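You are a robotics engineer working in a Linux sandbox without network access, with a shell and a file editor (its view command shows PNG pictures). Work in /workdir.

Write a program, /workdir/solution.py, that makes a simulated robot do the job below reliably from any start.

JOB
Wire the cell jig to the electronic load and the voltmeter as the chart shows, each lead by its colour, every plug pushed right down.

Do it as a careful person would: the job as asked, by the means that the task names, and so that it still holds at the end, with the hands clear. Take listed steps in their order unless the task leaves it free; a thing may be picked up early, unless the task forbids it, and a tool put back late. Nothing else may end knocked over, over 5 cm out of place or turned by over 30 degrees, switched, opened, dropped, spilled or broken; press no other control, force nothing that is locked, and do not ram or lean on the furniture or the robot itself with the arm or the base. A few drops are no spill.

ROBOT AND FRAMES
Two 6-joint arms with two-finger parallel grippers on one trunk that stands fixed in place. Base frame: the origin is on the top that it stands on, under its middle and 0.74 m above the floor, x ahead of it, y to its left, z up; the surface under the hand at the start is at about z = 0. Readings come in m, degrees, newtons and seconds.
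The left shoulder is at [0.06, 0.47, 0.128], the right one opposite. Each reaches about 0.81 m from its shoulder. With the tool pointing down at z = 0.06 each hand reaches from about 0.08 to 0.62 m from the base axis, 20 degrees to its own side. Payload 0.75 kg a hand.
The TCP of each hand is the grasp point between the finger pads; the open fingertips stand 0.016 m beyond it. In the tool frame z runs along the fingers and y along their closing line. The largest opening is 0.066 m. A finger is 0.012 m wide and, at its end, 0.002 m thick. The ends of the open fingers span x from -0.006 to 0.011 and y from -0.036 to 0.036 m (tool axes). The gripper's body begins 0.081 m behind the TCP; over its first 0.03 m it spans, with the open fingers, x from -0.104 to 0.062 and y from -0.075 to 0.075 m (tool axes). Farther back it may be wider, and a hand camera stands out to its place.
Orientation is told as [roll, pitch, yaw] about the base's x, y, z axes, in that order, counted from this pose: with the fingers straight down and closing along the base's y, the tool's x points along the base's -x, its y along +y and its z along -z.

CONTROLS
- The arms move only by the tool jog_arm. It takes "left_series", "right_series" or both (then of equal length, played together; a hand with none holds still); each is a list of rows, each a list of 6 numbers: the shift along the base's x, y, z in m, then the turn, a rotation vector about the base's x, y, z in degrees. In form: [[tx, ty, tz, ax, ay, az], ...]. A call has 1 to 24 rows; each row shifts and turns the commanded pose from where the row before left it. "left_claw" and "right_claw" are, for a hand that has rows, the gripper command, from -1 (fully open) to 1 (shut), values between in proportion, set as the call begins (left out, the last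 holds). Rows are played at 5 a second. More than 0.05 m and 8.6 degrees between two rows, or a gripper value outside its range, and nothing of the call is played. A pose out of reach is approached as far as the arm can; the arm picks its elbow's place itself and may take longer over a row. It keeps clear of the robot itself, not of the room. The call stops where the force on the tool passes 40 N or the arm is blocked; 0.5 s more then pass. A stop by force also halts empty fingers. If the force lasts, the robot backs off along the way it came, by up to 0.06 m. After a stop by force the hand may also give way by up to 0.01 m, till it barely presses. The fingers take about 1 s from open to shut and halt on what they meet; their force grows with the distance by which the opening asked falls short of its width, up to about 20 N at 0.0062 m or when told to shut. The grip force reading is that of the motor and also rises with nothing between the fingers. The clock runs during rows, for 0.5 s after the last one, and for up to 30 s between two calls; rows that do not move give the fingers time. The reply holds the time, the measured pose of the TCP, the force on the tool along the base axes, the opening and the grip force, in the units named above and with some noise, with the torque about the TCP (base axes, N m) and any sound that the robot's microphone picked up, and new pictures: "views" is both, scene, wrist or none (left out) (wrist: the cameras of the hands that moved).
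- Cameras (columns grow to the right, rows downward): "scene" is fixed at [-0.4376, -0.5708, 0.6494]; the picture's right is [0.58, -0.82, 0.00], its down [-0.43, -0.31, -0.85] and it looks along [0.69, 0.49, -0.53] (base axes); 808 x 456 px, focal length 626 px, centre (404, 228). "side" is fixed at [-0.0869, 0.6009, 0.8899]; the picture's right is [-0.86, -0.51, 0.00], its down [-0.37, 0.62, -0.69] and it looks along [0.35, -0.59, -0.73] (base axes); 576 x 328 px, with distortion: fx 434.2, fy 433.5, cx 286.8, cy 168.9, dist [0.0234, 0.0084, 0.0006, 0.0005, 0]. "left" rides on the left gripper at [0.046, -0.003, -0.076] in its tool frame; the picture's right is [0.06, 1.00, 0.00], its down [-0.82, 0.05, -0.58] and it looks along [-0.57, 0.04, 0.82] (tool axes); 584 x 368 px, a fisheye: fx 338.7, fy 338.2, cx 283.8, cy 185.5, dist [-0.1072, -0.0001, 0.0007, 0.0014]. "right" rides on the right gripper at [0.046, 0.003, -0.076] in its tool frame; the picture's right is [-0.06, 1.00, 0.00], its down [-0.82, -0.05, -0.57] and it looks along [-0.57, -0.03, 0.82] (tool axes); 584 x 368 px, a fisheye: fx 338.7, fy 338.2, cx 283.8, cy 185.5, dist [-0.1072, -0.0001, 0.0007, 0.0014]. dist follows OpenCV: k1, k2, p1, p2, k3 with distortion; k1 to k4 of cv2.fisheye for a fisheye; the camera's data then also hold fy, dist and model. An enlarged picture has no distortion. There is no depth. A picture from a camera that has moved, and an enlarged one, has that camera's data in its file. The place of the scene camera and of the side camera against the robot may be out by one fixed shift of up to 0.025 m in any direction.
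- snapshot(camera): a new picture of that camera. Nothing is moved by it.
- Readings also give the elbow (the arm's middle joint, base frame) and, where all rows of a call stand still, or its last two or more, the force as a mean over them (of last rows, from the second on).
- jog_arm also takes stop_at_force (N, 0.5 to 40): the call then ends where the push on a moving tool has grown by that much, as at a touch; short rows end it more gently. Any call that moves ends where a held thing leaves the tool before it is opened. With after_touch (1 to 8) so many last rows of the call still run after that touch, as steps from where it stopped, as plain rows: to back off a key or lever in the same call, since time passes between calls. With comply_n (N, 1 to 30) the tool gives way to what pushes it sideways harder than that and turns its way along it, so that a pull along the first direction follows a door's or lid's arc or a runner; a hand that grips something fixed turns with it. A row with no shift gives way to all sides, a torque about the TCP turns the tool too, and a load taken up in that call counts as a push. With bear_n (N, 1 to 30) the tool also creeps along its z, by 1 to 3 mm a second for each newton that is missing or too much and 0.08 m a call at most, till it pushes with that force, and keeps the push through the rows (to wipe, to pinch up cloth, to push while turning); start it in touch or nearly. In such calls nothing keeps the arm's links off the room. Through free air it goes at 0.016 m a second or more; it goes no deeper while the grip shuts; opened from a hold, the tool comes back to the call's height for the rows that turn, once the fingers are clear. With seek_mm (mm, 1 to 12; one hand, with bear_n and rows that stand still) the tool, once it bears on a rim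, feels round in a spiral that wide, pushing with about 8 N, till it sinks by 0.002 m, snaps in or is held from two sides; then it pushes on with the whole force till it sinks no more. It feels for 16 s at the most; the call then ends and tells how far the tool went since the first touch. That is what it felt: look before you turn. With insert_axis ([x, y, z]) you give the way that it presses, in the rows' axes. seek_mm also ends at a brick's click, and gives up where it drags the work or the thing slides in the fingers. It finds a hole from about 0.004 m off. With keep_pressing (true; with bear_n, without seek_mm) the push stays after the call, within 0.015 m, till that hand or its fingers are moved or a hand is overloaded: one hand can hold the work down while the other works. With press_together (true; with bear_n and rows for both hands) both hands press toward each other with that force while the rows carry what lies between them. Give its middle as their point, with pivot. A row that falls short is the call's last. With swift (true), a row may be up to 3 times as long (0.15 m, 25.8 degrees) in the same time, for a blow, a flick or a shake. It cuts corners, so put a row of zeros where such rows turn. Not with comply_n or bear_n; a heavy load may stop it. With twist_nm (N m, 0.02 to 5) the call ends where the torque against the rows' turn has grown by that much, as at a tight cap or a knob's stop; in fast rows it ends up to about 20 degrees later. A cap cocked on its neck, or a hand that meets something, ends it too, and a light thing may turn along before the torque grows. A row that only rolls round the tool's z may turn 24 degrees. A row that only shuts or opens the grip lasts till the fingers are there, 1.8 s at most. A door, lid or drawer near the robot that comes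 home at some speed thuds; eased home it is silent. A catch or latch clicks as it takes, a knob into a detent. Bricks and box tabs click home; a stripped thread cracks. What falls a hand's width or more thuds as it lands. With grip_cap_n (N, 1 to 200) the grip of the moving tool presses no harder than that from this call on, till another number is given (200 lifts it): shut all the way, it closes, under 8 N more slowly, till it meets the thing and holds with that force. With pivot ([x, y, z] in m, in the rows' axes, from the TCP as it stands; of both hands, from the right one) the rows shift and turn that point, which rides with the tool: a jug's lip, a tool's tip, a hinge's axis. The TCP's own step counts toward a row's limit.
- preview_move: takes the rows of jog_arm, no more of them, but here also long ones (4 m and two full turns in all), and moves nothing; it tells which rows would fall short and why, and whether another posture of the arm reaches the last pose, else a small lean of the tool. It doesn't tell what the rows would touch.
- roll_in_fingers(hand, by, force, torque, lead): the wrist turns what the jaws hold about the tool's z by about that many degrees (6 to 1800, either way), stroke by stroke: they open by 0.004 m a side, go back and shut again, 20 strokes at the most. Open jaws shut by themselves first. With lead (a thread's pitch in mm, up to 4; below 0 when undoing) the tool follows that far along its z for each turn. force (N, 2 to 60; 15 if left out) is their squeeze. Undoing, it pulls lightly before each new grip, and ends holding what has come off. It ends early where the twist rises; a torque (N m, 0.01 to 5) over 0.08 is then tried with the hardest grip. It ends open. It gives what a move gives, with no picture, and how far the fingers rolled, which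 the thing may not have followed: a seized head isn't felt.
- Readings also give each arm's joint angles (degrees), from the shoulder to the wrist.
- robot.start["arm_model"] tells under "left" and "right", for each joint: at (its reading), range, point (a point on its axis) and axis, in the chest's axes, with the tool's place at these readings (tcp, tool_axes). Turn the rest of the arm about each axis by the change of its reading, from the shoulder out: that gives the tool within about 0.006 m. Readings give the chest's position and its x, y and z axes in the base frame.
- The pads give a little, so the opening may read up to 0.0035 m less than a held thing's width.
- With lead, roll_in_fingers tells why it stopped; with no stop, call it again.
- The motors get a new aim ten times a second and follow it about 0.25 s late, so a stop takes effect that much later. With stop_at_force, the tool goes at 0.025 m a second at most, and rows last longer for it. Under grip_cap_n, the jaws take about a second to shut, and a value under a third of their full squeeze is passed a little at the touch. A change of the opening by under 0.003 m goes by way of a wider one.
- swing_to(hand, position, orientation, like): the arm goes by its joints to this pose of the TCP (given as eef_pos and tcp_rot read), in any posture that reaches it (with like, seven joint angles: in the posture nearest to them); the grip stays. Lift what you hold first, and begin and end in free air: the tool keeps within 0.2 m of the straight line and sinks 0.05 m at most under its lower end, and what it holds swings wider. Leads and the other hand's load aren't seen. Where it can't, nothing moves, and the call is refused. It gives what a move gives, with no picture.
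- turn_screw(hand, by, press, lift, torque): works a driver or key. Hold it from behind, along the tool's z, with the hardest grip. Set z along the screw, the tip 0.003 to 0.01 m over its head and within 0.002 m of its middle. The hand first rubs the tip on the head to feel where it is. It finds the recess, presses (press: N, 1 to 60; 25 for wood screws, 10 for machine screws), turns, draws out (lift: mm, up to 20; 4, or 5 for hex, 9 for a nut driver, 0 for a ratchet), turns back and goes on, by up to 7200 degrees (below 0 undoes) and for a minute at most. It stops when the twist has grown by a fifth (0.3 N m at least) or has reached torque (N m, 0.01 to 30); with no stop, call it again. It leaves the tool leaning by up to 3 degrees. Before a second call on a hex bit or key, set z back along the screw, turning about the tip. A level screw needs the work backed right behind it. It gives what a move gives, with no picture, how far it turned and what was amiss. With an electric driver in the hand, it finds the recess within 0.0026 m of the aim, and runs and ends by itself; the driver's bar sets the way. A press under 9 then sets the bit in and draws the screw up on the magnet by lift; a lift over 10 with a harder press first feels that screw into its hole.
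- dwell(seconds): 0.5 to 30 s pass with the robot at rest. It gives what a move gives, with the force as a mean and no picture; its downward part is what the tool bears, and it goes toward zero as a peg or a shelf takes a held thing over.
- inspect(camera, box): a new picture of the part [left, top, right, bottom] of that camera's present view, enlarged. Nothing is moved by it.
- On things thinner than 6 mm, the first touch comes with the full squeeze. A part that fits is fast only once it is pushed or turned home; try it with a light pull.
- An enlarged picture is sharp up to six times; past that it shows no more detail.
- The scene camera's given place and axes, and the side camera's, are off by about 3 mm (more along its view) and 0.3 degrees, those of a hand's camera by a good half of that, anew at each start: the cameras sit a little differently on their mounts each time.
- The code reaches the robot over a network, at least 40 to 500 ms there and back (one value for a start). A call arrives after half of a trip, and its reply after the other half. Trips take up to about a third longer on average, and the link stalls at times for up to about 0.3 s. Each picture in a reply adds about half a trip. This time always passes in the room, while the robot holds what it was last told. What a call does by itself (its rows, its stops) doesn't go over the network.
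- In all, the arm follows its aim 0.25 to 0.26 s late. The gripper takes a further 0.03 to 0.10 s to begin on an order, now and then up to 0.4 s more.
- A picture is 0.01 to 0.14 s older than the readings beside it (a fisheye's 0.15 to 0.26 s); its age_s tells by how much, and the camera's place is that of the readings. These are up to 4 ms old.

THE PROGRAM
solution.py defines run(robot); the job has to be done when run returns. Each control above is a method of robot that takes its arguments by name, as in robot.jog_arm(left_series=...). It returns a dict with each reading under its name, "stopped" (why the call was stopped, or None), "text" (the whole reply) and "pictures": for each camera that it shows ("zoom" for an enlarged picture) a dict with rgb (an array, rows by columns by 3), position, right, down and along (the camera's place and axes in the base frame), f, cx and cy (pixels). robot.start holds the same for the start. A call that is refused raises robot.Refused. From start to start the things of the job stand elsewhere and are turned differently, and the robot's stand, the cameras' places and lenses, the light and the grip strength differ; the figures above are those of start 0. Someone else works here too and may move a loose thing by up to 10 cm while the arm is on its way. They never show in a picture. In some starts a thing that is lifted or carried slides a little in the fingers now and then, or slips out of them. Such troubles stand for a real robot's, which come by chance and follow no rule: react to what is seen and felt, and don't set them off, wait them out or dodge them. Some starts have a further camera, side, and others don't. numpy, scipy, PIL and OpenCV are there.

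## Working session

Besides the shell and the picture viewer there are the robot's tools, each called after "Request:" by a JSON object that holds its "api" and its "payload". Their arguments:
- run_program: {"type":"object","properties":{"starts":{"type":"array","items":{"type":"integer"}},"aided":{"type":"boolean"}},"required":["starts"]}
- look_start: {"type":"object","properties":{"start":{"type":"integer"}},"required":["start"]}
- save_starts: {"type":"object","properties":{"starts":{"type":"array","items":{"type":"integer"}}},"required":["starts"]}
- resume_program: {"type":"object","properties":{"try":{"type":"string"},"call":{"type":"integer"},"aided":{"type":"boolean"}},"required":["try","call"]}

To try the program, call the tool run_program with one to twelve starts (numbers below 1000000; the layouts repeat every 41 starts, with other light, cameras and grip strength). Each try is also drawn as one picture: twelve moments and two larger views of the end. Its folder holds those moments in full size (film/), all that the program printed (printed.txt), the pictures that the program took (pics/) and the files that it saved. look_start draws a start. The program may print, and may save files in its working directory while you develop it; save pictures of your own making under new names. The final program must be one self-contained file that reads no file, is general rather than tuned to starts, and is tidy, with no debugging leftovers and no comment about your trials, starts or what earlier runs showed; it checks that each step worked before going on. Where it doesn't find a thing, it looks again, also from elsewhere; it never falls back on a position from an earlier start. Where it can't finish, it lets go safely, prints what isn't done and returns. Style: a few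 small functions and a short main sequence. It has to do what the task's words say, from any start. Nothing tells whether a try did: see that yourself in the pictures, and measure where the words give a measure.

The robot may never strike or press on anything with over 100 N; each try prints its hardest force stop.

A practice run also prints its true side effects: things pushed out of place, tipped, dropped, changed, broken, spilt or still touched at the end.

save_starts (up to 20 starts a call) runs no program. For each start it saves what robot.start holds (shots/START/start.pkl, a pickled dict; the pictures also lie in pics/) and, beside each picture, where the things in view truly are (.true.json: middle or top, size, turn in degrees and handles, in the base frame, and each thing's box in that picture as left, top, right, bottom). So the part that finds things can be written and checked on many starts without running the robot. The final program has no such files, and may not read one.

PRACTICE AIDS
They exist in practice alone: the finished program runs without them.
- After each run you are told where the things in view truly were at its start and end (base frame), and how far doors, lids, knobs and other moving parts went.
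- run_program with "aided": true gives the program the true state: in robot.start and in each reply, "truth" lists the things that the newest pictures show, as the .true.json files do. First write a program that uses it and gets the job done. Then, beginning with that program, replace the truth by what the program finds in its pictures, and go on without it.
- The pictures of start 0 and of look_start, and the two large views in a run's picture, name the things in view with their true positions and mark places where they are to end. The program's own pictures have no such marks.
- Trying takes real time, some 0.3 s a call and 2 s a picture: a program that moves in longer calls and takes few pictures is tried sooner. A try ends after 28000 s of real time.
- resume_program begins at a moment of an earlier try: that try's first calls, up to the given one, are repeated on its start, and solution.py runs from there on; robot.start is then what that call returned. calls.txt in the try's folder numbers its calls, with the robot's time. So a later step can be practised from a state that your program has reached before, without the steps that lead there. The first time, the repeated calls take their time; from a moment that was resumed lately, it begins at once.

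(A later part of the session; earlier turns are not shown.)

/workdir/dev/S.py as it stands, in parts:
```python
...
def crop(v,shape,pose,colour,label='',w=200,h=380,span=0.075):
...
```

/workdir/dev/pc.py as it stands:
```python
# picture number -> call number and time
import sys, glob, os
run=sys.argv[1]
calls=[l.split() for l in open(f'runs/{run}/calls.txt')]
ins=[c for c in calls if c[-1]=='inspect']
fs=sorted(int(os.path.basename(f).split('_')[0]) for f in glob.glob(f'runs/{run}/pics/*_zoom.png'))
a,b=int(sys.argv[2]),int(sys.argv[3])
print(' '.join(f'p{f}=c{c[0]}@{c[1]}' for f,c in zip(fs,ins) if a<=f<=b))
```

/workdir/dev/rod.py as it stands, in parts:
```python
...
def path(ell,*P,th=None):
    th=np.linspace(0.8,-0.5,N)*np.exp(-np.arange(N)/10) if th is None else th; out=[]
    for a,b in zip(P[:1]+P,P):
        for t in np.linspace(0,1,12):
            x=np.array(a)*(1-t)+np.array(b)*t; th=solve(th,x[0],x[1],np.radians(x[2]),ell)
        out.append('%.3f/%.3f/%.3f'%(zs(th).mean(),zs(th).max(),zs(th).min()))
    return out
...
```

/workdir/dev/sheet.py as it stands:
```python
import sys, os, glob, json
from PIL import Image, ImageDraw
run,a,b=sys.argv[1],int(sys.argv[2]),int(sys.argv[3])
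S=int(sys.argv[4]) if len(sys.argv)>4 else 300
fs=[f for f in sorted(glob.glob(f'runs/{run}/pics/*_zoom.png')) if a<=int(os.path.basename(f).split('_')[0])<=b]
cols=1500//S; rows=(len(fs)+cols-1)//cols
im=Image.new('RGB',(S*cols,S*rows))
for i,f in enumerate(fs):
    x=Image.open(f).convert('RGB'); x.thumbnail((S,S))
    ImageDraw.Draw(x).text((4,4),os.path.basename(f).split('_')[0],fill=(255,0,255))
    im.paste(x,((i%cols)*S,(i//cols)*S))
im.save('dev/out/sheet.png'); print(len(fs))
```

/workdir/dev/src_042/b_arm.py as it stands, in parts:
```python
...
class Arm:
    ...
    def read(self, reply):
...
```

Request:
{"api": "run_program", "payload": {"starts": [7194,7198,7199,7200,7201,7202,7203,7204,7205,7206,7207,7208]}}

```text
start 7194: the program ran to its end; ended at 494 s after 412 calls; force stops 0; side effects: none; picture: runs/045_start7194/film.png
truly, at the start (base frame, m): red test lead middle [0.208, -0.033, 0.003]; red banana plug middle [0.21, 0.191, 0.007], turned -98.0 degrees; red banana plug middle [0.205, -0.256, 0.007], turned -99.0 degrees; black test lead middle [0.276, -0.03, 0.003]; black banana plug middle [0.277, 0.193, 0.007], turned -98.0 degrees; black banana plug middle [0.275, -0.254, 0.007], turned -99.0 degrees; yellow test lead middle [0.15, -0.146, 0.003]; yellow banana plug middle [0.155, 0.077, 0.007], turned -99.0 degrees; yellow banana plug middle [0.145, -0.37, 0.007], turned -100.0 degrees; blue test lead middle [0.249, -0.132, 0.003]; blue banana plug middle [0.261, 0.092, 0.007], turned -100.0 degrees; blue banana plug middle [0.238, -0.355, 0.007], turned -101.0 degrees; bench voltmeter middle [0.39, -0.278, 0.02], turned -88.0 degrees; electronic load middle [0.394, 0.138, 0.023], turned -94.0 degrees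; cell test jig middle [0.392, -0.075, 0.029], turned -90.0 degrees; wiring chart middle [0.58, -0.074, 0.133], turned -91.0 degrees
truly, at the end (base frame, m): red test lead middle [0.412, 0.055, 0.114]; red banana plug middle [0.354, 0.166, 0.058], turned -175.0 degrees; red banana plug middle [0.35, -0.009, 0.046], turned -10.0 degrees; black test lead middle [0.404, -0.001, 0.117]; black banana plug middle [0.35, 0.116, 0.058], turned -180.0 degrees; black banana plug middle [0.35, -0.141, 0.046], turned -5.0 degrees; yellow test lead middle [0.398, -0.187, 0.127]; yellow banana plug middle [0.35, -0.053, 0.046], turned 175.0 degrees; yellow banana plug middle [0.349, -0.304, 0.052], turned -4.0 degrees; blue test lead middle [0.416, -0.178, 0.107]; blue banana plug middle [0.35, -0.097, 0.046], turned 175.0 degrees; blue banana plug middle [0.348, -0.254, 0.052], turned -16.0 degrees; green terminal plug middle [0.275, 0.383, 0.019], turned -90.0 degrees; cell sensing card middle [0.333, 0.383, 0.026], turned -90.0 degrees; silver knob middle [0.21, 0.423, 0.014], turned 90.0 degrees; yellow blade fuse middle [0.275, 0.463, 0.018], turned -90.0 degrees

start 7198: the program ran to its end; ended at 682 s after 495 calls; force stops 0; side effects: none; picture: runs/045_start7198/film.png
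truly, at the start (base frame, m): red test lead middle [0.252, -0.006, 0.003]; red banana plug middle [0.262, 0.216, 0.007], turned 158.0 degrees; red banana plug middle [0.254, -0.227, 0.007], turned 22.0 degrees; black test lead middle [0.33, -0.188, 0.003]; black banana plug middle [0.329, 0.036, 0.007], turned -97.0 degrees; black banana plug middle [0.331, -0.411, 0.007], turned -98.0 degrees; yellow test lead middle [0.216, -0.196, 0.003]; yellow banana plug middle [0.203, 0.027, 0.007], turned -94.0 degrees; yellow banana plug middle [0.23, -0.419, 0.007], turned -95.0 degrees; blue test lead middle [0.286, -0.11, 0.003]; blue banana plug middle [0.293, 0.113, 0.007], turned -99.0 degrees; blue banana plug middle [0.277, -0.333, 0.007], turned -87.0 degrees; electronic load middle [0.434, 0.083, 0.023], turned -93.0 degrees; cell test jig middle [0.442, -0.125, 0.029], turned -90.0 degrees; wiring chart middle [0.628, -0.096, 0.133], turned -89.0 degrees; bench voltmeter middle [0.431, -0.342, 0.02], turned -82.0 degrees
truly, at the end (base frame, m): red test lead middle [0.438, 0.002, 0.145]; red banana plug middle [0.394, 0.111, 0.058], turned 175.0 degrees; red banana plug middle [0.4, -0.059, 0.046], turned -5.0 degrees; black test lead middle [0.434, -0.058, 0.142]; black banana plug middle [0.391, 0.061, 0.058], turned -176.0 degrees; black banana plug middle [0.4, -0.191, 0.046], turned 5.0 degrees; yellow test lead middle [0.418, -0.248, 0.143]; yellow banana plug middle [0.4, -0.103, 0.046], turned 158.0 degrees; yellow banana plug middle [0.393, -0.373, 0.052], turned -10.0 degrees; blue test lead middle [0.429, -0.248, 0.154]; blue banana plug middle [0.4, -0.147, 0.046], turned 150.0 degrees; blue banana plug middle [0.386, -0.324, 0.052], turned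 -20.0 degrees; silver knob middle [0.26, 0.373, 0.014], turned 90.0 degrees; green terminal plug middle [0.325, 0.333, 0.019], turned -90.0 degrees; yellow blade fuse middle [0.325, 0.413, 0.018], turned -90.0 degrees; cell sensing card middle [0.383, 0.333, 0.026], turned -90.0 degrees

start 7199: the program ran to its end; ended at 484 s after 417 calls; force stops 0; side effects: none; picture: runs/045_start7199/film.png
truly, at the start (base frame, m): red test lead middle [0.224, 0.101, 0.003]; red banana plug middle [0.209, 0.324, 0.007], turned -70.0 degrees; red banana plug middle [0.241, -0.122, 0.007], turned -134.0 degrees; black test lead middle [0.335, 0.03, 0.003]; black banana plug middle [0.335, 0.254, 0.007], turned -104.0 degrees; black banana plug middle [0.335, -0.193, 0.007], turned -105.0 degrees; yellow test lead middle [0.193, -0.021, 0.003]; yellow banana plug middle [0.226, 0.2, 0.007], turned 123.0 degrees; yellow banana plug middle [0.161, -0.242, 0.007], turned -81.0 degrees; blue test lead middle [0.28, 0.019, 0.003]; blue banana plug middle [0.293, 0.242, 0.007], turned -101.0 degrees; blue banana plug middle [0.268, -0.204, 0.007], turned -102.0 degrees; bench voltmeter middle [0.43, -0.193, 0.02], turned -93.0 degrees; cell test jig middle [0.442, 0.025, 0.029], turned -90.0 degrees; electronic load middle [0.443, 0.236, 0.023], turned -94.0 degrees; wiring chart middle [0.624, 0.025, 0.133], turned -90.0 degrees
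truly, at the end (base frame, m): red test lead middle [0.394, 0.201, 0.074]; red banana plug middle [0.403, 0.264, 0.058], turned -180.0 degrees; red banana plug middle [0.4, 0.091, 0.046], turned -10.0 degrees; black test lead middle [0.428, 0.089, 0.148]; black banana plug middle [0.399, 0.214, 0.058], turned -176.0 degrees; black banana plug middle [0.4, -0.041, 0.046], turned 1.0 degrees; yellow test lead middle [0.417, -0.096, 0.144]; yellow banana plug middle [0.4, 0.047, 0.046], turned 170.0 degrees; yellow banana plug middle [0.387, -0.216, 0.052], turned 1.0 degrees; blue test lead middle [0.429, -0.091, 0.156]; blue banana plug middle [0.4, 0.003, 0.046], turned 165.0 degrees; blue banana plug middle [0.389, -0.166, 0.052], turned 1.0 degrees; green terminal plug middle [0.325, 0.483, 0.019], turned -90.0 degrees; silver knob middle [0.26, 0.523, 0.014], turned 90.0 degrees; cell sensing card middle [0.383, 0.483, 0.026], turned -90.0 degrees; electronic load middle [0.443, 0.236, 0.023], turned -94.0 degrees

start 7200: the program ran to its end; ended at 611 s after 411 calls; force stops 0; side effects: none; picture: runs/045_start7200/film.png
truly, at the start (base frame, m): red test lead middle [0.194, 0.15, 0.003]; red banana plug middle [0.249, 0.367, 0.007], turned -98.0 degrees; red banana plug middle [0.133, -0.065, 0.007], turned -105.0 degrees; black test lead middle [0.286, 0.061, 0.003]; black banana plug middle [0.28, 0.284, 0.007], turned -96.0 degrees; black banana plug middle [0.293, -0.163, 0.007], turned -97.0 degrees; yellow test lead middle [0.141, -0.018, 0.003]; yellow banana plug middle [0.135, 0.205, 0.007], turned -111.0 degrees; yellow banana plug middle [0.14, -0.241, 0.007], turned -110.0 degrees; blue test lead middle [0.206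, 0.063, 0.003]; blue banana plug middle [0.221, 0.286, 0.007], turned -99.0 degrees; blue banana plug middle [0.192, -0.161, 0.007], turned -101.0 degrees; electronic load middle [0.389, 0.29, 0.023], turned -88.0 degrees; bench voltmeter middle [0.386, -0.129, 0.02], turned -90.0 degrees; cell test jig middle [0.392, 0.075, 0.029], turned -90.0 degrees; cell sensing card middle [0.395, 0.533, 0.026], turned 90.0 degrees
truly, at the end (base frame, m): red test lead middle [0.35, 0.22, 0.059]; red banana plug middle [0.347, 0.314, 0.058], turned -172.0 degrees; red banana plug middle [0.35, 0.141, 0.046], turned 12.0 degrees; black test lead middle [0.382, 0.14, 0.145]; black banana plug middle [0.348, 0.264, 0.058], turned -171.0 degrees; black banana plug middle [0.35, 0.009, 0.046], turned -4.0 degrees; yellow test lead middle [0.376, -0.041, 0.144]; yellow banana plug middle [0.35, 0.097, 0.046], turned -176.0 degrees; yellow banana plug middle [0.344, -0.154, 0.052], turned -4.0 degrees; blue test lead middle [0.387, -0.037, 0.154]; blue banana plug middle [0.35, 0.053, 0.046], turned 169.0 degrees; blue banana plug middle [0.344, -0.104, 0.052], turned -8.0 degrees; electronic load middle [0.389, 0.29, 0.023], turned -88.0 degrees; green terminal plug middle [0.275, 0.533, 0.019], turned -90.0 degrees; cell sensing card middle [0.333, 0.533, 0.026], turned -90.0 degrees; silver knob middle [0.21, 0.573, 0.014], turned 90.0 degrees

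start 7201: the program ran to its end; ended at 643 s after 405 calls; force stops 0; side effects: none; picture: runs/045_start7201/film.png
truly, at the start (base frame, m): red test lead middle [0.308, 0.015, 0.003]; red banana plug middle [0.345, 0.234, 0.007], turned -86.0 degrees; red banana plug middle [0.257, -0.2, 0.007], turned -2.0 degrees; black test lead middle [0.334, -0.07, 0.003]; black banana plug middle [0.327, 0.153, 0.007], turned 81.0 degrees; black banana plug middle [0.335, -0.294, 0.007], turned -94.0 degrees; yellow test lead middle [0.201, -0.107, 0.003]; yellow banana plug middle [0.151, 0.111, 0.007], turned -85.0 degrees; yellow banana plug middle [0.251, -0.325, 0.007], turned -86.0 degrees; blue test lead middle [0.296, 0.023, 0.004]; blue banana plug middle [0.291, 0.243, 0.007], turned 160.0 degrees; blue banana plug middle [0.295, -0.198, 0.007], turned -51.0 degrees; electronic load middle [0.441, 0.153, 0.023], turned -92.0 degrees; bench voltmeter middle [0.435, -0.264, 0.02], turned -93.0 degrees; cell test jig middle [0.442, -0.075, 0.029], turned -90.0 degrees; wiring chart middle [0.627, -0.003, 0.133], turned -91.0 degrees
truly, at the end (base frame, m): red test lead middle [0.444, 0.061, 0.146]; red banana plug middle [0.4, 0.179, 0.058], turned -179.0 degrees; red banana plug middle [0.4, -0.009, 0.046], turned -14.0 degrees; black test lead middle [0.432, -0.004, 0.141]; black banana plug middle [0.399, 0.129, 0.058], turned -180.0 degrees; black banana plug middle [0.4, -0.141, 0.046], turned 2.0 degrees; yellow test lead middle [0.383, -0.161, 0.063]; yellow banana plug middle [0.4, -0.053, 0.046], turned 166.0 degrees; yellow banana plug middle [0.392, -0.286, 0.052], turned -2.0 degrees; blue test lead middle [0.39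, -0.162, 0.069]; blue banana plug middle [0.4, -0.097, 0.046], turned 166.0 degrees; blue banana plug middle [0.395, -0.236, 0.052], turned 3.0 degrees; silver knob middle [0.26, 0.423, 0.014], turned 90.0 degrees; green terminal plug middle [0.325, 0.383, 0.019], turned -90.0 degrees; cell sensing card middle [0.383, 0.383, 0.026], turned -90.0 degrees; yellow blade fuse middle [0.325, 0.463, 0.018], turned -90.0 degrees

start 7202: the program ran to its end; ended at 684 s after 438 calls; force stops 0; side effects: none; picture: runs/045_start7202/film.png
truly, at the start (base frame, m): red test lead middle [0.173, -0.048, 0.003]; red banana plug middle [0.198, 0.174, 0.007], turned -102.0 degrees; red banana plug middle [0.148, -0.271, 0.007], turned -103.0 degrees; black test lead middle [0.233, -0.09, 0.003]; black banana plug middle [0.236, 0.134, 0.007], turned -98.0 degrees; black banana plug middle [0.229, -0.313, 0.007], turned -97.0 degrees; yellow test lead middle [0.099, -0.058, 0.003]; yellow banana plug middle [0.158, 0.157, 0.007], turned -113.0 degrees; yellow banana plug middle [0.04, -0.274, 0.007], turned -114.0 degrees; blue test lead middle [0.193, -0.182, 0.003]; blue banana plug middle [0.198, 0.041, 0.007], turned -95.0 degrees; blue banana plug middle [0.197, -0.406, 0.007], turned -93.0 degrees; red clock module middle [0.345, 0.413, 0.016], turned 90.0 degrees; monitor board leaflet middle [0.516, 0.605, 0.133], turned -90.0 degrees; bench voltmeter middle [0.33, -0.328, 0.02], turned -87.0 degrees; blue relay middle [0.283, 0.413, 0.024], turned -90.0 degrees
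truly, at the end (base frame, m): red test lead middle [0.296, 0.018, 0.057]; red banana plug middle [0.296, 0.113, 0.058], turned 179.0 degrees; red banana plug middle [0.3, -0.059, 0.046], turned -20.0 degrees; black test lead middle [0.329, -0.059, 0.144]; black banana plug middle [0.292, 0.064, 0.058], turned -176.0 degrees; black banana plug middle [0.3, -0.191, 0.046], turned 1.0 degrees; yellow test lead middle [0.327, -0.241, 0.142]; yellow banana plug middle [0.3, -0.103, 0.046], turned 169.0 degrees; yellow banana plug middle [0.289, -0.355, 0.052], turned -25.0 degrees; blue test lead middle [0.338, -0.241, 0.148]; blue banana plug middle [0.3, -0.147, 0.046], turned 154.0 degrees; blue banana plug middle [0.287, -0.305, 0.052], turned -14.0 degrees; cell sensing card middle [0.283, 0.333, 0.026], turned -90.0 degrees; green terminal plug middle [0.225, 0.333, 0.019], turned -90.0 degrees; yellow blade fuse middle [0.225, 0.413, 0.018], turned -90.0 degrees; silver knob middle [0.16, 0.373, 0.014], turned 90.0 degrees

start 7203: the program ran to its end; ended at 647 s after 536 calls; force stops 0; side effects: none; picture: runs/045_start7203/film.png
truly, at the start (base frame, m): red test lead middle [0.302, -0.112, 0.003]; red banana plug middle [0.295, 0.111, 0.007], turned -93.0 degrees; red banana plug middle [0.324, -0.334, 0.007], turned -83.0 degrees; black test lead middle [0.338, -0.005, 0.003]; black banana plug middle [0.342, 0.218, 0.007], turned -98.0 degrees; black banana plug middle [0.335, -0.229, 0.007], turned -99.0 degrees; yellow test lead middle [0.212, -0.019, 0.003]; yellow banana plug middle [0.226, 0.204, 0.007], turned -101.0 degrees; yellow banana plug middle [0.197, -0.242, 0.007], turned -102.0 degrees; blue test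 lead middle [0.264, -0.028, 0.003]; blue banana plug middle [0.27, 0.196, 0.007], turned -95.0 degrees; blue banana plug middle [0.257, -0.251, 0.007], turned -98.0 degrees; electronic load middle [0.441, 0.185, 0.023], turned -85.0 degrees; cell test jig middle [0.442, -0.025, 0.029], turned -90.0 degrees; bench voltmeter middle [0.445, -0.218, 0.02], turned -94.0 degrees; wiring chart middle [0.624, -0.025, 0.133], turned -90.0 degrees
truly, at the end (base frame, m): red test lead middle [0.403, 0.088, 0.071]; red banana plug middle [0.397, 0.206, 0.058], turned -9.0 degrees; red banana plug middle [0.402, 0.042, 0.049], turned -118.0 degrees; black test lead middle [0.437, 0.043, 0.14]; black banana plug middle [0.402, 0.156, 0.058], turned -9.0 degrees; black banana plug middle [0.4, -0.09, 0.046], turned -2.0 degrees; yellow test lead middle [0.403, -0.146, 0.1]; yellow banana plug middle [0.402, -0.002, 0.046], turned 162.0 degrees; yellow banana plug middle [0.401, -0.24, 0.052], turned -1.0 degrees; blue test lead middle [0.438, -0.129, 0.158]; blue banana plug middle [0.401, -0.046, 0.046], turned 162.0 degrees; blue banana plug middle [0.404, -0.19, 0.052], turned -17.0 degrees; green terminal plug middle [0.325, 0.433, 0.019], turned -90.0 degrees; silver knob middle [0.26, 0.473, 0.014], turned 90.0 degrees; cell sensing card middle [0.383, 0.433, 0.026], turned -90.0 degrees; yellow blade fuse middle [0.325, 0.513, 0.018], turned -90.0 degrees
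Setback: the fingers did not get round the black plug.
Setback: no clean grip on the red plug.

start 7204: the program ran to its end; ended at 568 s after 448 calls; force stops 0; side effects: none; picture: runs/045_start7204/film.png
truly, at the start (base frame, m): red test lead middle [0.205, -0.021, 0.003]; red banana plug middle [0.203, 0.202, 0.007], turned -97.0 degrees; red banana plug middle [0.206, -0.245, 0.007], turned -98.0 degrees; black test lead middle [0.27, 0.107, 0.003]; black banana plug middle [0.244, 0.329, 0.007], turned -91.0 degrees; black banana plug middle [0.295, -0.115, 0.007], turned -92.0 degrees; yellow test lead middle [0.153, -0.064, 0.003]; yellow banana plug middle [0.137, 0.159, 0.007], turned -93.0 degrees; yellow banana plug middle [0.169, -0.287, 0.007], turned -94.0 degrees; blue test lead middle [0.264, -0.004, 0.003]; blue banana plug middle [0.239, 0.218, 0.007], turned -91.0 degrees; blue banana plug middle [0.289, -0.226, 0.007], turned -92.0 degrees; electronic load middle [0.388, 0.244, 0.023], turned -92.0 degrees; cell test jig middle [0.392, 0.025, 0.029], turned -90.0 degrees; bench voltmeter middle [0.386, -0.157, 0.02], turned -90.0 degrees; wiring chart middle [0.574, 0.025, 0.133], turned -90.0 degrees
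truly, at the end (base frame, m): red test lead middle [0.398, 0.159, 0.128]; red banana plug middle [0.347, 0.271, 0.058], turned -174.0 degrees; red banana plug middle [0.35, 0.091, 0.046], turned 11.0 degrees; black test lead middle [0.397, 0.093, 0.129]; black banana plug middle [0.346, 0.221, 0.058], turned -174.0 degrees; black banana plug middle [0.35, -0.041, 0.046], turned 4.0 degrees; yellow test lead middle [0.394, -0.082, 0.131]; yellow banana plug middle [0.35, 0.047, 0.046], turned 175.0 degrees; yellow banana plug middle [0.344, -0.182, 0.052], turned 4.0 degrees; blue test lead middle [0.407, -0.068, 0.133]; blue banana plug middle [0.35, 0.003, 0.046], turned 171.0 degrees; blue banana plug middle [0.344, -0.132, 0.052], turned 4.0 degrees; green terminal plug middle [0.275, 0.483, 0.019], turned -90.0 degrees; cell sensing card middle [0.333, 0.483, 0.026], turned -90.0 degrees; electronic load middle [0.388, 0.244, 0.023], turned -92.0 degrees; silver knob middle [0.21, 0.523, 0.014], turned 90.0 degrees
Setback: lost sight of the blue plug.

start 7205: the program ran to its end; ended at 489 s after 414 calls; force stops 0; side effects: none; picture: runs/045_start7205/film.png
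truly, at the start (base frame, m): red test lead middle [0.208, 0.066, 0.004]; red banana plug middle [0.212, 0.289, 0.007], turned 12.0 degrees; red banana plug middle [0.201, -0.156, 0.007], turned 119.0 degrees; black test lead middle [0.278, 0.014, 0.003]; black banana plug middle [0.271, 0.237, 0.007], turned -95.0 degrees; black banana plug middle [0.285, -0.209, 0.007], turned -97.0 degrees; yellow test lead middle [0.15, -0.119, 0.003]; yellow banana plug middle [0.135, 0.104, 0.007], turned -94.0 degrees; yellow banana plug middle [0.165, -0.342, 0.007], turned -93.0 degrees; blue test lead middle [0.2, -0.042, 0.003]; blue banana plug middle [0.16, 0.17, 0.007], turned 165.0 degrees; blue banana plug middle [0.241, -0.255, 0.007], turned 163.0 degrees; electronic load middle [0.383, 0.145, 0.023], turned -89.0 degrees; cell test jig middle [0.392, -0.075, 0.029], turned -90.0 degrees; wiring chart middle [0.583, -0.036, 0.133], turned -91.0 degrees; bench voltmeter middle [0.385, -0.288, 0.02], turned -93.0 degrees
truly, at the end (base frame, m): red test lead middle [0.394, 0.058, 0.131]; red banana plug middle [0.341, 0.169, 0.058], turned -178.0 degrees; red banana plug middle [0.35, -0.009, 0.046], turned -11.0 degrees; black test lead middle [0.392, -0.011, 0.134]; black banana plug middle [0.342, 0.119, 0.058], turned 177.0 degrees; black banana plug middle [0.35, -0.141, 0.046], turned 0.0 degrees; yellow test lead middle [0.373, -0.193, 0.096]; yellow banana plug middle [0.35, -0.053, 0.046], turned 177.0 degrees; yellow banana plug middle [0.342, -0.311, 0.052], turned -5.0 degrees; blue test lead middle [0.341, -0.19, 0.065]; blue banana plug middle [0.35, -0.097, 0.046], turned 177.0 degrees; blue banana plug middle [0.344, -0.261, 0.052], turned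 -5.0 degrees; green terminal plug middle [0.275, 0.383, 0.019], turned -90.0 degrees; cell sensing card middle [0.333, 0.383, 0.026], turned -90.0 degrees; silver knob middle [0.21, 0.423, 0.014], turned 90.0 degrees; yellow blade fuse middle [0.275, 0.463, 0.018], turned -90.0 degrees

start 7206: the program ran to its end; ended at 533 s after 441 calls; force stops 0; side effects: none; picture: runs/045_start7206/film.png
truly, at the start (base frame, m): red test lead middle [0.205, -0.082, 0.003]; red banana plug middle [0.199, 0.142, 0.007], turned -96.0 degrees; red banana plug middle [0.212, -0.305, 0.007], turned -97.0 degrees; black test lead middle [0.284, -0.008, 0.003]; black banana plug middle [0.288, 0.216, 0.007], turned -98.0 degrees; black banana plug middle [0.281, -0.231, 0.007], turned -99.0 degrees; yellow test lead middle [0.124, -0.139, 0.003]; yellow banana plug middle [0.106, 0.084, 0.007], turned -93.0 degrees; yellow banana plug middle [0.142, -0.361, 0.007], turned -94.0 degrees; blue test lead middle [0.244, -0.092, 0.003]; blue banana plug middle [0.236, 0.131, 0.007], turned -95.0 degrees; blue banana plug middle [0.253, -0.316, 0.007], turned -96.0 degrees; electronic load middle [0.383, 0.117, 0.023], turned -85.0 degrees; cell test jig middle [0.392, -0.075, 0.029], turned -90.0 degrees; bench voltmeter middle [0.388, -0.253, 0.02], turned -86.0 degrees; wiring chart middle [0.574, -0.075, 0.133], turned -90.0 degrees
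truly, at the end (base frame, m): red test lead middle [0.37, 0.031, 0.079]; red banana plug middle [0.339, 0.138, 0.058], turned 179.0 degrees; red banana plug middle [0.35, -0.009, 0.046], turned -21.0 degrees; black test lead middle [0.4, -0.03, 0.132]; black banana plug middle [0.344, 0.089, 0.058], turned 179.0 degrees; black banana plug middle [0.35, -0.141, 0.046], turned -5.0 degrees; yellow test lead middle [0.394, -0.177, 0.137]; yellow banana plug middle [0.35, -0.053, 0.046], turned 165.0 degrees; yellow banana plug middle [0.348, -0.28, 0.052], turned 1.0 degrees; blue test lead middle [0.409, -0.166, 0.132]; blue banana plug middle [0.35, -0.097, 0.046], turned 165.0 degrees; blue banana plug middle [0.345, -0.23, 0.052], turned -4.0 degrees; green terminal plug middle [0.275, 0.383, 0.019], turned -90.0 degrees; cell sensing card middle [0.333, 0.383, 0.026], turned -90.0 degrees; silver knob middle [0.21, 0.423, 0.014], turned 90.0 degrees; yellow blade fuse middle [0.275, 0.463, 0.018], turned -90.0 degrees

start 7207: the program ran to its end; ended at 595 s after 415 calls; force stops 0; side effects: none; picture: runs/045_start7207/film.png
truly, at the start (base frame, m): red test lead middle [0.111, 0.118, 0.003]; red banana plug middle [0.149, 0.338, 0.007], turned 128.0 degrees; red banana plug middle [0.075, -0.101, 0.007], turned 44.0 degrees; black test lead middle [0.227, 0.074, 0.003]; black banana plug middle [0.228, 0.298, 0.007], turned -98.0 degrees; black banana plug middle [0.225, -0.149, 0.007], turned -99.0 degrees; yellow test lead middle [0.122, 0.029, 0.004]; yellow banana plug middle [0.092, 0.247, 0.007], turned -58.0 degrees; yellow banana plug middle [0.159, -0.188, 0.007], turned 179.0 degrees; blue test lead middle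 [0.188, 0.076, 0.003]; blue banana plug middle [0.183, 0.3, 0.007], turned -96.0 degrees; blue banana plug middle [0.194, -0.147, 0.007], turned -97.0 degrees; cell test jig middle [0.342, 0.075, 0.029], turned -90.0 degrees; bench voltmeter middle [0.328, -0.141, 0.02], turned -97.0 degrees; electronic load middle [0.335, 0.277, 0.023], turned -88.0 degrees; wiring chart middle [0.532, 0.074, 0.133], turned -90.0 degrees
truly, at the end (base frame, m): red test lead middle [0.34, 0.189, 0.141]; red banana plug middle [0.292, 0.3, 0.058], turned -173.0 degrees; red banana plug middle [0.3, 0.141, 0.046], turned -98.0 degrees; black test lead middle [0.334, 0.13, 0.145]; black banana plug middle [0.294, 0.25, 0.058], turned 177.0 degrees; black banana plug middle [0.3, 0.009, 0.046], turned -20.0 degrees; yellow test lead middle [0.327, -0.04, 0.139]; yellow banana plug middle [0.3, 0.097, 0.046], turned 156.0 degrees; yellow banana plug middle [0.283, -0.161, 0.052], turned -6.0 degrees; blue test lead middle [0.342, -0.039, 0.147]; blue banana plug middle [0.3, 0.053, 0.046], turned 162.0 degrees; blue banana plug middle [0.289, -0.111, 0.052], turned -6.0 degrees; electronic load middle [0.335, 0.277, 0.023], turned -88.0 degrees; cell sensing card middle [0.283, 0.533, 0.026], turned -90.0 degrees; green terminal plug middle [0.225, 0.533, 0.019], turned -90.0 degrees; cell sensing card middle [0.345, 0.533, 0.026], turned 90.0 degrees

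start 7208: the program ran to its end; ended at 579 s after 427 calls; force stops 0; side effects: none; picture: runs/045_start7208/film.png
truly, at the start (base frame, m): red test lead middle [0.184, 0.038, 0.003]; red banana plug middle [0.167, 0.261, 0.007], turned -93.0 degrees; red banana plug middle [0.201, -0.185, 0.007], turned -94.0 degrees; black test lead middle [0.288, -0.09, 0.003]; black banana plug middle [0.281, 0.133, 0.007], turned -95.0 degrees; black banana plug middle [0.296, -0.314, 0.007], turned -96.0 degrees; yellow test lead middle [0.142, -0.057, 0.003]; yellow banana plug middle [0.157, 0.166, 0.007], turned -101.0 degrees; yellow banana plug middle [0.126, -0.28, 0.007], turned -102.0 degrees; blue test lead middle [0.221, -0.09, 0.003]; blue banana plug middle [0.226, 0.134, 0.007], turned -99.0 degrees; blue banana plug middle [0.217, -0.313, 0.007], turned -100.0 degrees; bench voltmeter middle [0.392, -0.24, 0.02], turned -90.0 degrees; electronic load middle [0.378, 0.196, 0.023], turned -92.0 degrees; cell test jig middle [0.392, -0.025, 0.029], turned -90.0 degrees; wiring chart middle [0.578, -0.036, 0.133], turned -90.0 degrees
truly, at the end (base frame, m): red test lead middle [0.387, 0.111, 0.141]; red banana plug middle [0.337, 0.222, 0.058], turned -177.0 degrees; red banana plug middle [0.35, 0.041, 0.046], turned -10.0 degrees; black test lead middle [0.38, 0.048, 0.14]; black banana plug middle [0.336, 0.172, 0.058], turned 178.0 degrees; black banana plug middle [0.35, -0.091, 0.046], turned -4.0 degrees; yellow test lead middle [0.373, -0.143, 0.145]; yellow banana plug middle [0.35, -0.003, 0.046], turned 173.0 degrees; yellow banana plug middle [0.35, -0.265, 0.052], turned -5.0 degrees; blue test lead middle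 [0.384, -0.142, 0.157]; blue banana plug middle [0.35, -0.047, 0.046], turned 174.0 degrees; blue banana plug middle [0.35, -0.215, 0.052], turned -9.0 degrees; green terminal plug middle [0.275, 0.433, 0.019], turned -90.0 degrees; cell sensing card middle [0.333, 0.433, 0.026], turned -90.0 degrees; silver knob middle [0.21, 0.473, 0.014], turned 90.0 degrees; yellow blade fuse middle [0.275, 0.513, 0.018], turned -90.0 degrees
```

```bash
cd /workdir && python dev/sheet.py 045_start7203 300 700 150; python dev/pc.py 045_start7203 300 700
```

```text
85
p303=c266@326.7 p309=c272@335.8 p312=c275@339.3 p314=c277@343.6 p317=c279@346.4 p320=c282@349.2 p323=c285@352.2 p326=c288@355.8 p328=c290@360.3 p330=c292@362.1 p332=c294@364.4 p337=c298@368.5 p339=c300@369.7 p341=c302@371.1 p343=c304@373.5 p345=c306@375.7 p347=c308@378.5 p359=c319@391.5 p366=c326@400.7 p368=c328@403.4 p370=c330@405.1 p374=c333@408.4 p376=c335@410.6 p379=c338@413.9 p381=c340@418.4 p383=c342@420.0 p385=c344@421.4 p389=c348@425.3 p391=c350@426.5 p394=c352@428.1 p396=c354@430.2 p398=c356@432.6 p400=c358@434.6 p402=c360@436.9 p410=c368@445.9 p417=c374@453.9 p420=c377@458.0 p422=c379@459.8 p425=c382@463.6 p427=c384@465.5 p429=c386@470.3 p431=c388@472.0 p435=c391@475.1 p437=c393@476.6 p440=c396@479.8 p442=c398@484.5 p444=c400@486.1 p446=c402@488.6 p450=c406@494.1 p452=c408@495.4 p454=c410@496.9 p456=c412@499.5 p459=c414@502.3 p461=c416@504.0 p463=c418@505.8 p465=c420@507.6 p467=c422@510.2 p481=c436@527.9 p503=c457@554.1 p511=c464@565.1 p513=c466@567.1 p515=c468@570.1 p517=c470@572.6 p520=c473@576.0 p522=c475@577.9 p524=c477@580.2 p526=c479@582.2 p529=c482@585.2 p535=c487@591.8 p537=c489@593.7 p539=c491@595.8 p541=c493@599.1 p543=c495@601.1 p546=c498@603.6 p549=c501@606.4 p552=c504@609.7 p554=c506@614.5 p556=c508@616.7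 p558=c510@618.2 p563=c514@622.1 p565=c516@623.4 p567=c518@625.0 p569=c520@626.5 p571=c522@628.5 p580=c531@638.6
```

View /workdir/dev/out/sheet.png

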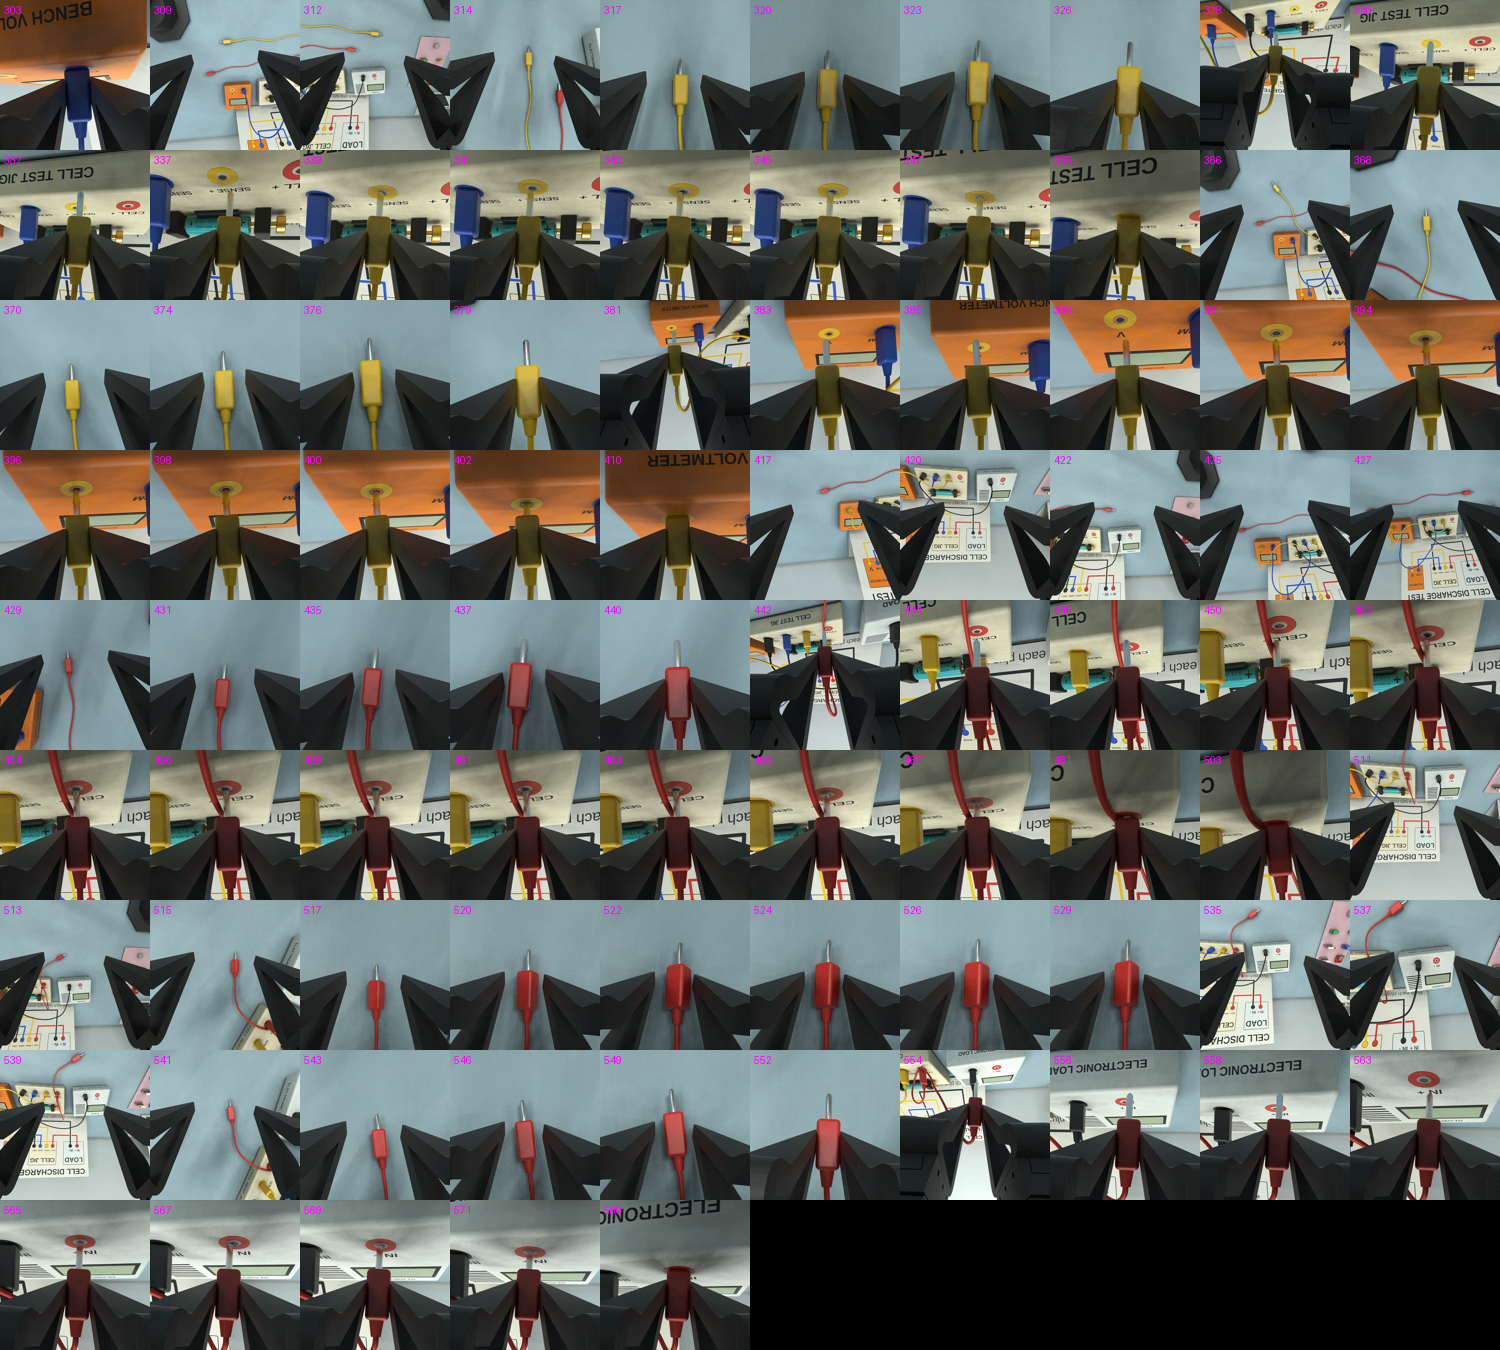

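```bash
cd /workdir && python - <<'E'
from PIL import Image, ImageDraw
im=Image.new('RGB',(1500,1000))
d='runs/045_start7203/pics/'
for i,(n,box) in enumerate(((467,(170,130,430,390)),(481,(170,160,430,420)),(503,(170,160,430,420)),(511,(130,30,330,230)),(515,(330,380,534,584)),(554,(0,0,220,220)))):
    a=Image.open(d+f'{n}_zoom.png').convert('RGB').crop(box).resize((500,500),Image.BICUBIC).point(lambda v:255*(v/255)**0.6)
    ImageDraw.Draw(a).text((4,4),str(n),fill=(255,0,255)); im.paste(a,((i%3)*500,(i//3)*500))
im.save('dev/out/sheet.png')
E
sed -n 420,464p runs/045_start7203/calls.txt | tr '\n' ';' | sed 's/ s jog_arm//g'
```

```text
420 507.6 s inspect;421 510.1;422 510.2 s inspect;423 511.6;424 512.6;425 513.8;426 514.8;427 515.8;428 517.1;429 518.1;430 519.0;431 520.4;432 521.6;433 523.4;434 525.9;435 527.9;436 527.9 s inspect;437 529.1;438 531.0;439 532.0;440 533.6;441 534.7;442 536.1;443 537.1;444 538.2;445 539.6;446 540.8;447 542.0;448 543.3;449 544.3;450 545.5;451 546.6;452 547.8;453 549.2;454 550.5;455 552.3;456 554.0;457 554.1 s inspect;458 556.2;459 557.5;460 558.9;461 559.9;462 562.9;463 565.0;464 565.1 s inspect;
```

View /workdir/dev/out/sheet.png

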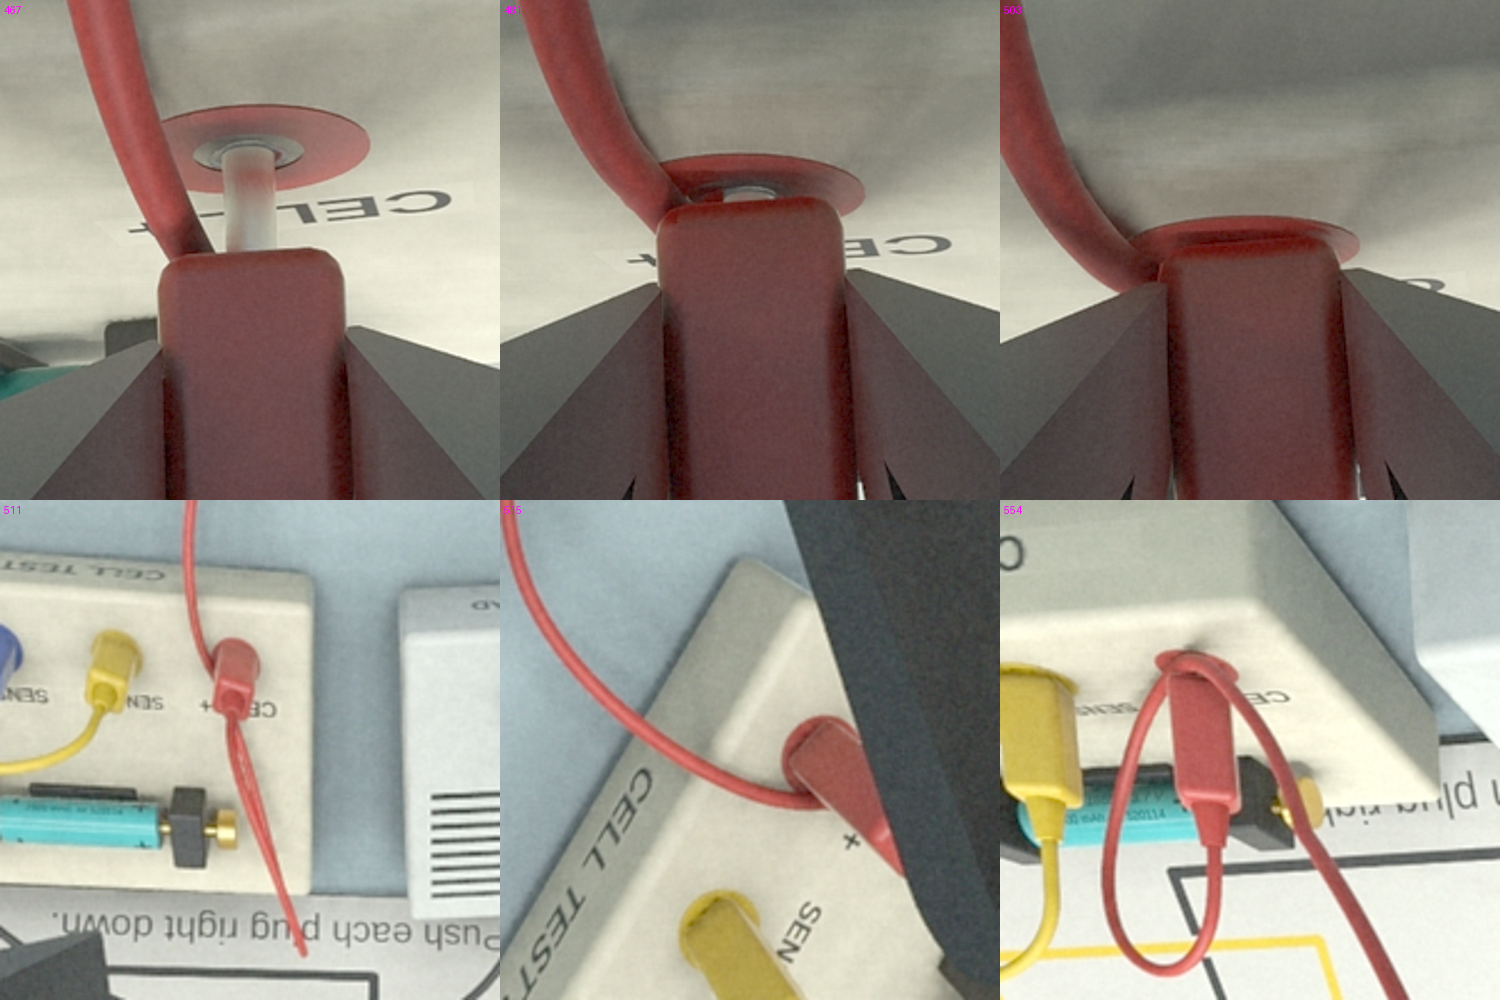

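```bash
cd /workdir && grep -m6 -E "plugs |option|insert the" runs/036_start5125/log.txt | cut -c1-170; cat > dev/y4.py <<'E'
import glob,re,os,pickle,numpy as np
rows=[]
for f in sorted(glob.glob('runs/0[234]*/log.txt')):
    if int(f[5:8])<24 or int(f[5:8]) in (31,32,33,44): continue
    d=os.path.dirname(f)
    calls=[l.split() for l in open(d+'/calls.txt')]; ins=[int(c[0]) for c in calls if c[-1]=='inspect']
    fs=sorted(glob.glob(d+'/pics/*_zoom.png'),key=lambda s:int(os.path.basename(s).split('_')[0])); pic=dict(zip(ins,fs))
    L=open(d+'/log2.txt').read().split('\n'); plugs=None; cur=None
    for l in L:
        m=re.search(r' plugs (\w+) \d+ (.*)',l)
        if m: plugs=[np.array([float(x) for x in s.split()])/1000 for s in re.findall(r'\[(.*?)\]',m[2])]
        m=re.search(r' pick (\w+) cost .*\[(.*?)\]',l)
        if m: at=np.array([float(x) for x in m[2].split()])/1000; arm=m[1]
        if ' option ' in l: nopt=(nopt+1) if last==l.split()[0] else 1; last=l.split()[0]
        elif ' plugs ' in l: nopt=0; last=None
        m=re.search(r' insert the (\w+) socket of the (\w+) cost .*? az (-?\d+)',l)
        if m:
            cur=dict(run=d[5:],colour=m[1],box=m[2],az=int(m[3]),arm=arm,first=nopt==2,other=max(plugs[:2],key=lambda p:np.linalg.norm(p-at)),at=at,pics=[]); rows.append(cur)
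        m=re.search(r'track ring \w+ ([\d.]+) \[(.*?)\]',l)
        if m: ring=np.array([float(x) for x in m[2].split()])/1000
        m=re.search(r' ins q([\d.]+) tip \[(.*?)\]',l)
        if m and cur: cur['pics'].append((pic.get(int(l.split()[0])),ring,np.array([float(x) for x in m[2].split()]),float(m[1])))
rows=[r for r in rows if r['pics']]
pickle.dump(rows,open('dev/y4.pkl','wb'))
F=[r for r in rows if r['first']]
for r in F: r['d']=np.linalg.norm((r['other']-r['pics'][-1][1])[:2])
print(len(rows),len(F),len({r['run'] for r in rows}),np.histogram([r['d'] for r in F],[0,.1,.13,.16,.2,.25,.3,.35,.4,.45,.5,.7]))
for r in sorted(F,key=lambda r:r['d'])[:20]+sorted(F,key=lambda r:r['d'])[-8:]: print(r['run'],int(r['run'].split('start')[1])%41,r['colour'],r['box'],'%.3f'%r['d'],np.round((r['other']-r['pics'][-1][1])[:2],2))
from PIL import Image, ImageDraw
im=Image.new('RGB',(1500,1000))
for i,r in enumerate(sorted(F,key=lambda r:r['d'])[:24]):
    p=min(r['pics'],key=lambda p:np.linalg.norm(p[2]-[0,0,8]))
    if not p[0]: continue
    a=Image.open(p[0]).convert('RGB').crop((92,0,492,400)).resize((250,250)); ImageDraw.Draw(a).text((4,4),'%s %.3f'%(r['run'],r['d']),fill=(255,0,255)); im.paste(a,((i%6)*250,(i//6)*250))
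im.save('dev/out/sheet.png')
E
python dev/y4.py
```

```text
  35   50.3 plugs black 1 [258.5 -363.7 7.0] -88 q0.64 [253.0 105.0 7.0] 91 q0.60
  35   50.3   option the black socket of the load left 3.0 8.2
  35   50.3   option the black socket of the jig right 2.4 6.2
  47   68.5  insert the black socket of the jig cost 0.4 az -5 easiest 0.2
  87  120.9 plugs black 3 [254.9 91.1 6.9] 97 q0.63
  87  120.9   option the black socket of the load left 4.0 4.0Traceback (most recent call last):
  File "/workdir/dev/y4.py", line 18, in <module>
    cur=dict(run=d[5:],colour=m[1],box=m[2],az=int(m[3]),arm=arm,first=nopt==2,other=max(plugs[:2],key=lambda p:np.linalg.norm(p-at)),at=at,pics=[]); rows.append(cur)
                                                                                         ~~~~~^^^^
TypeError: 'NoneType' object is not subscriptable
```

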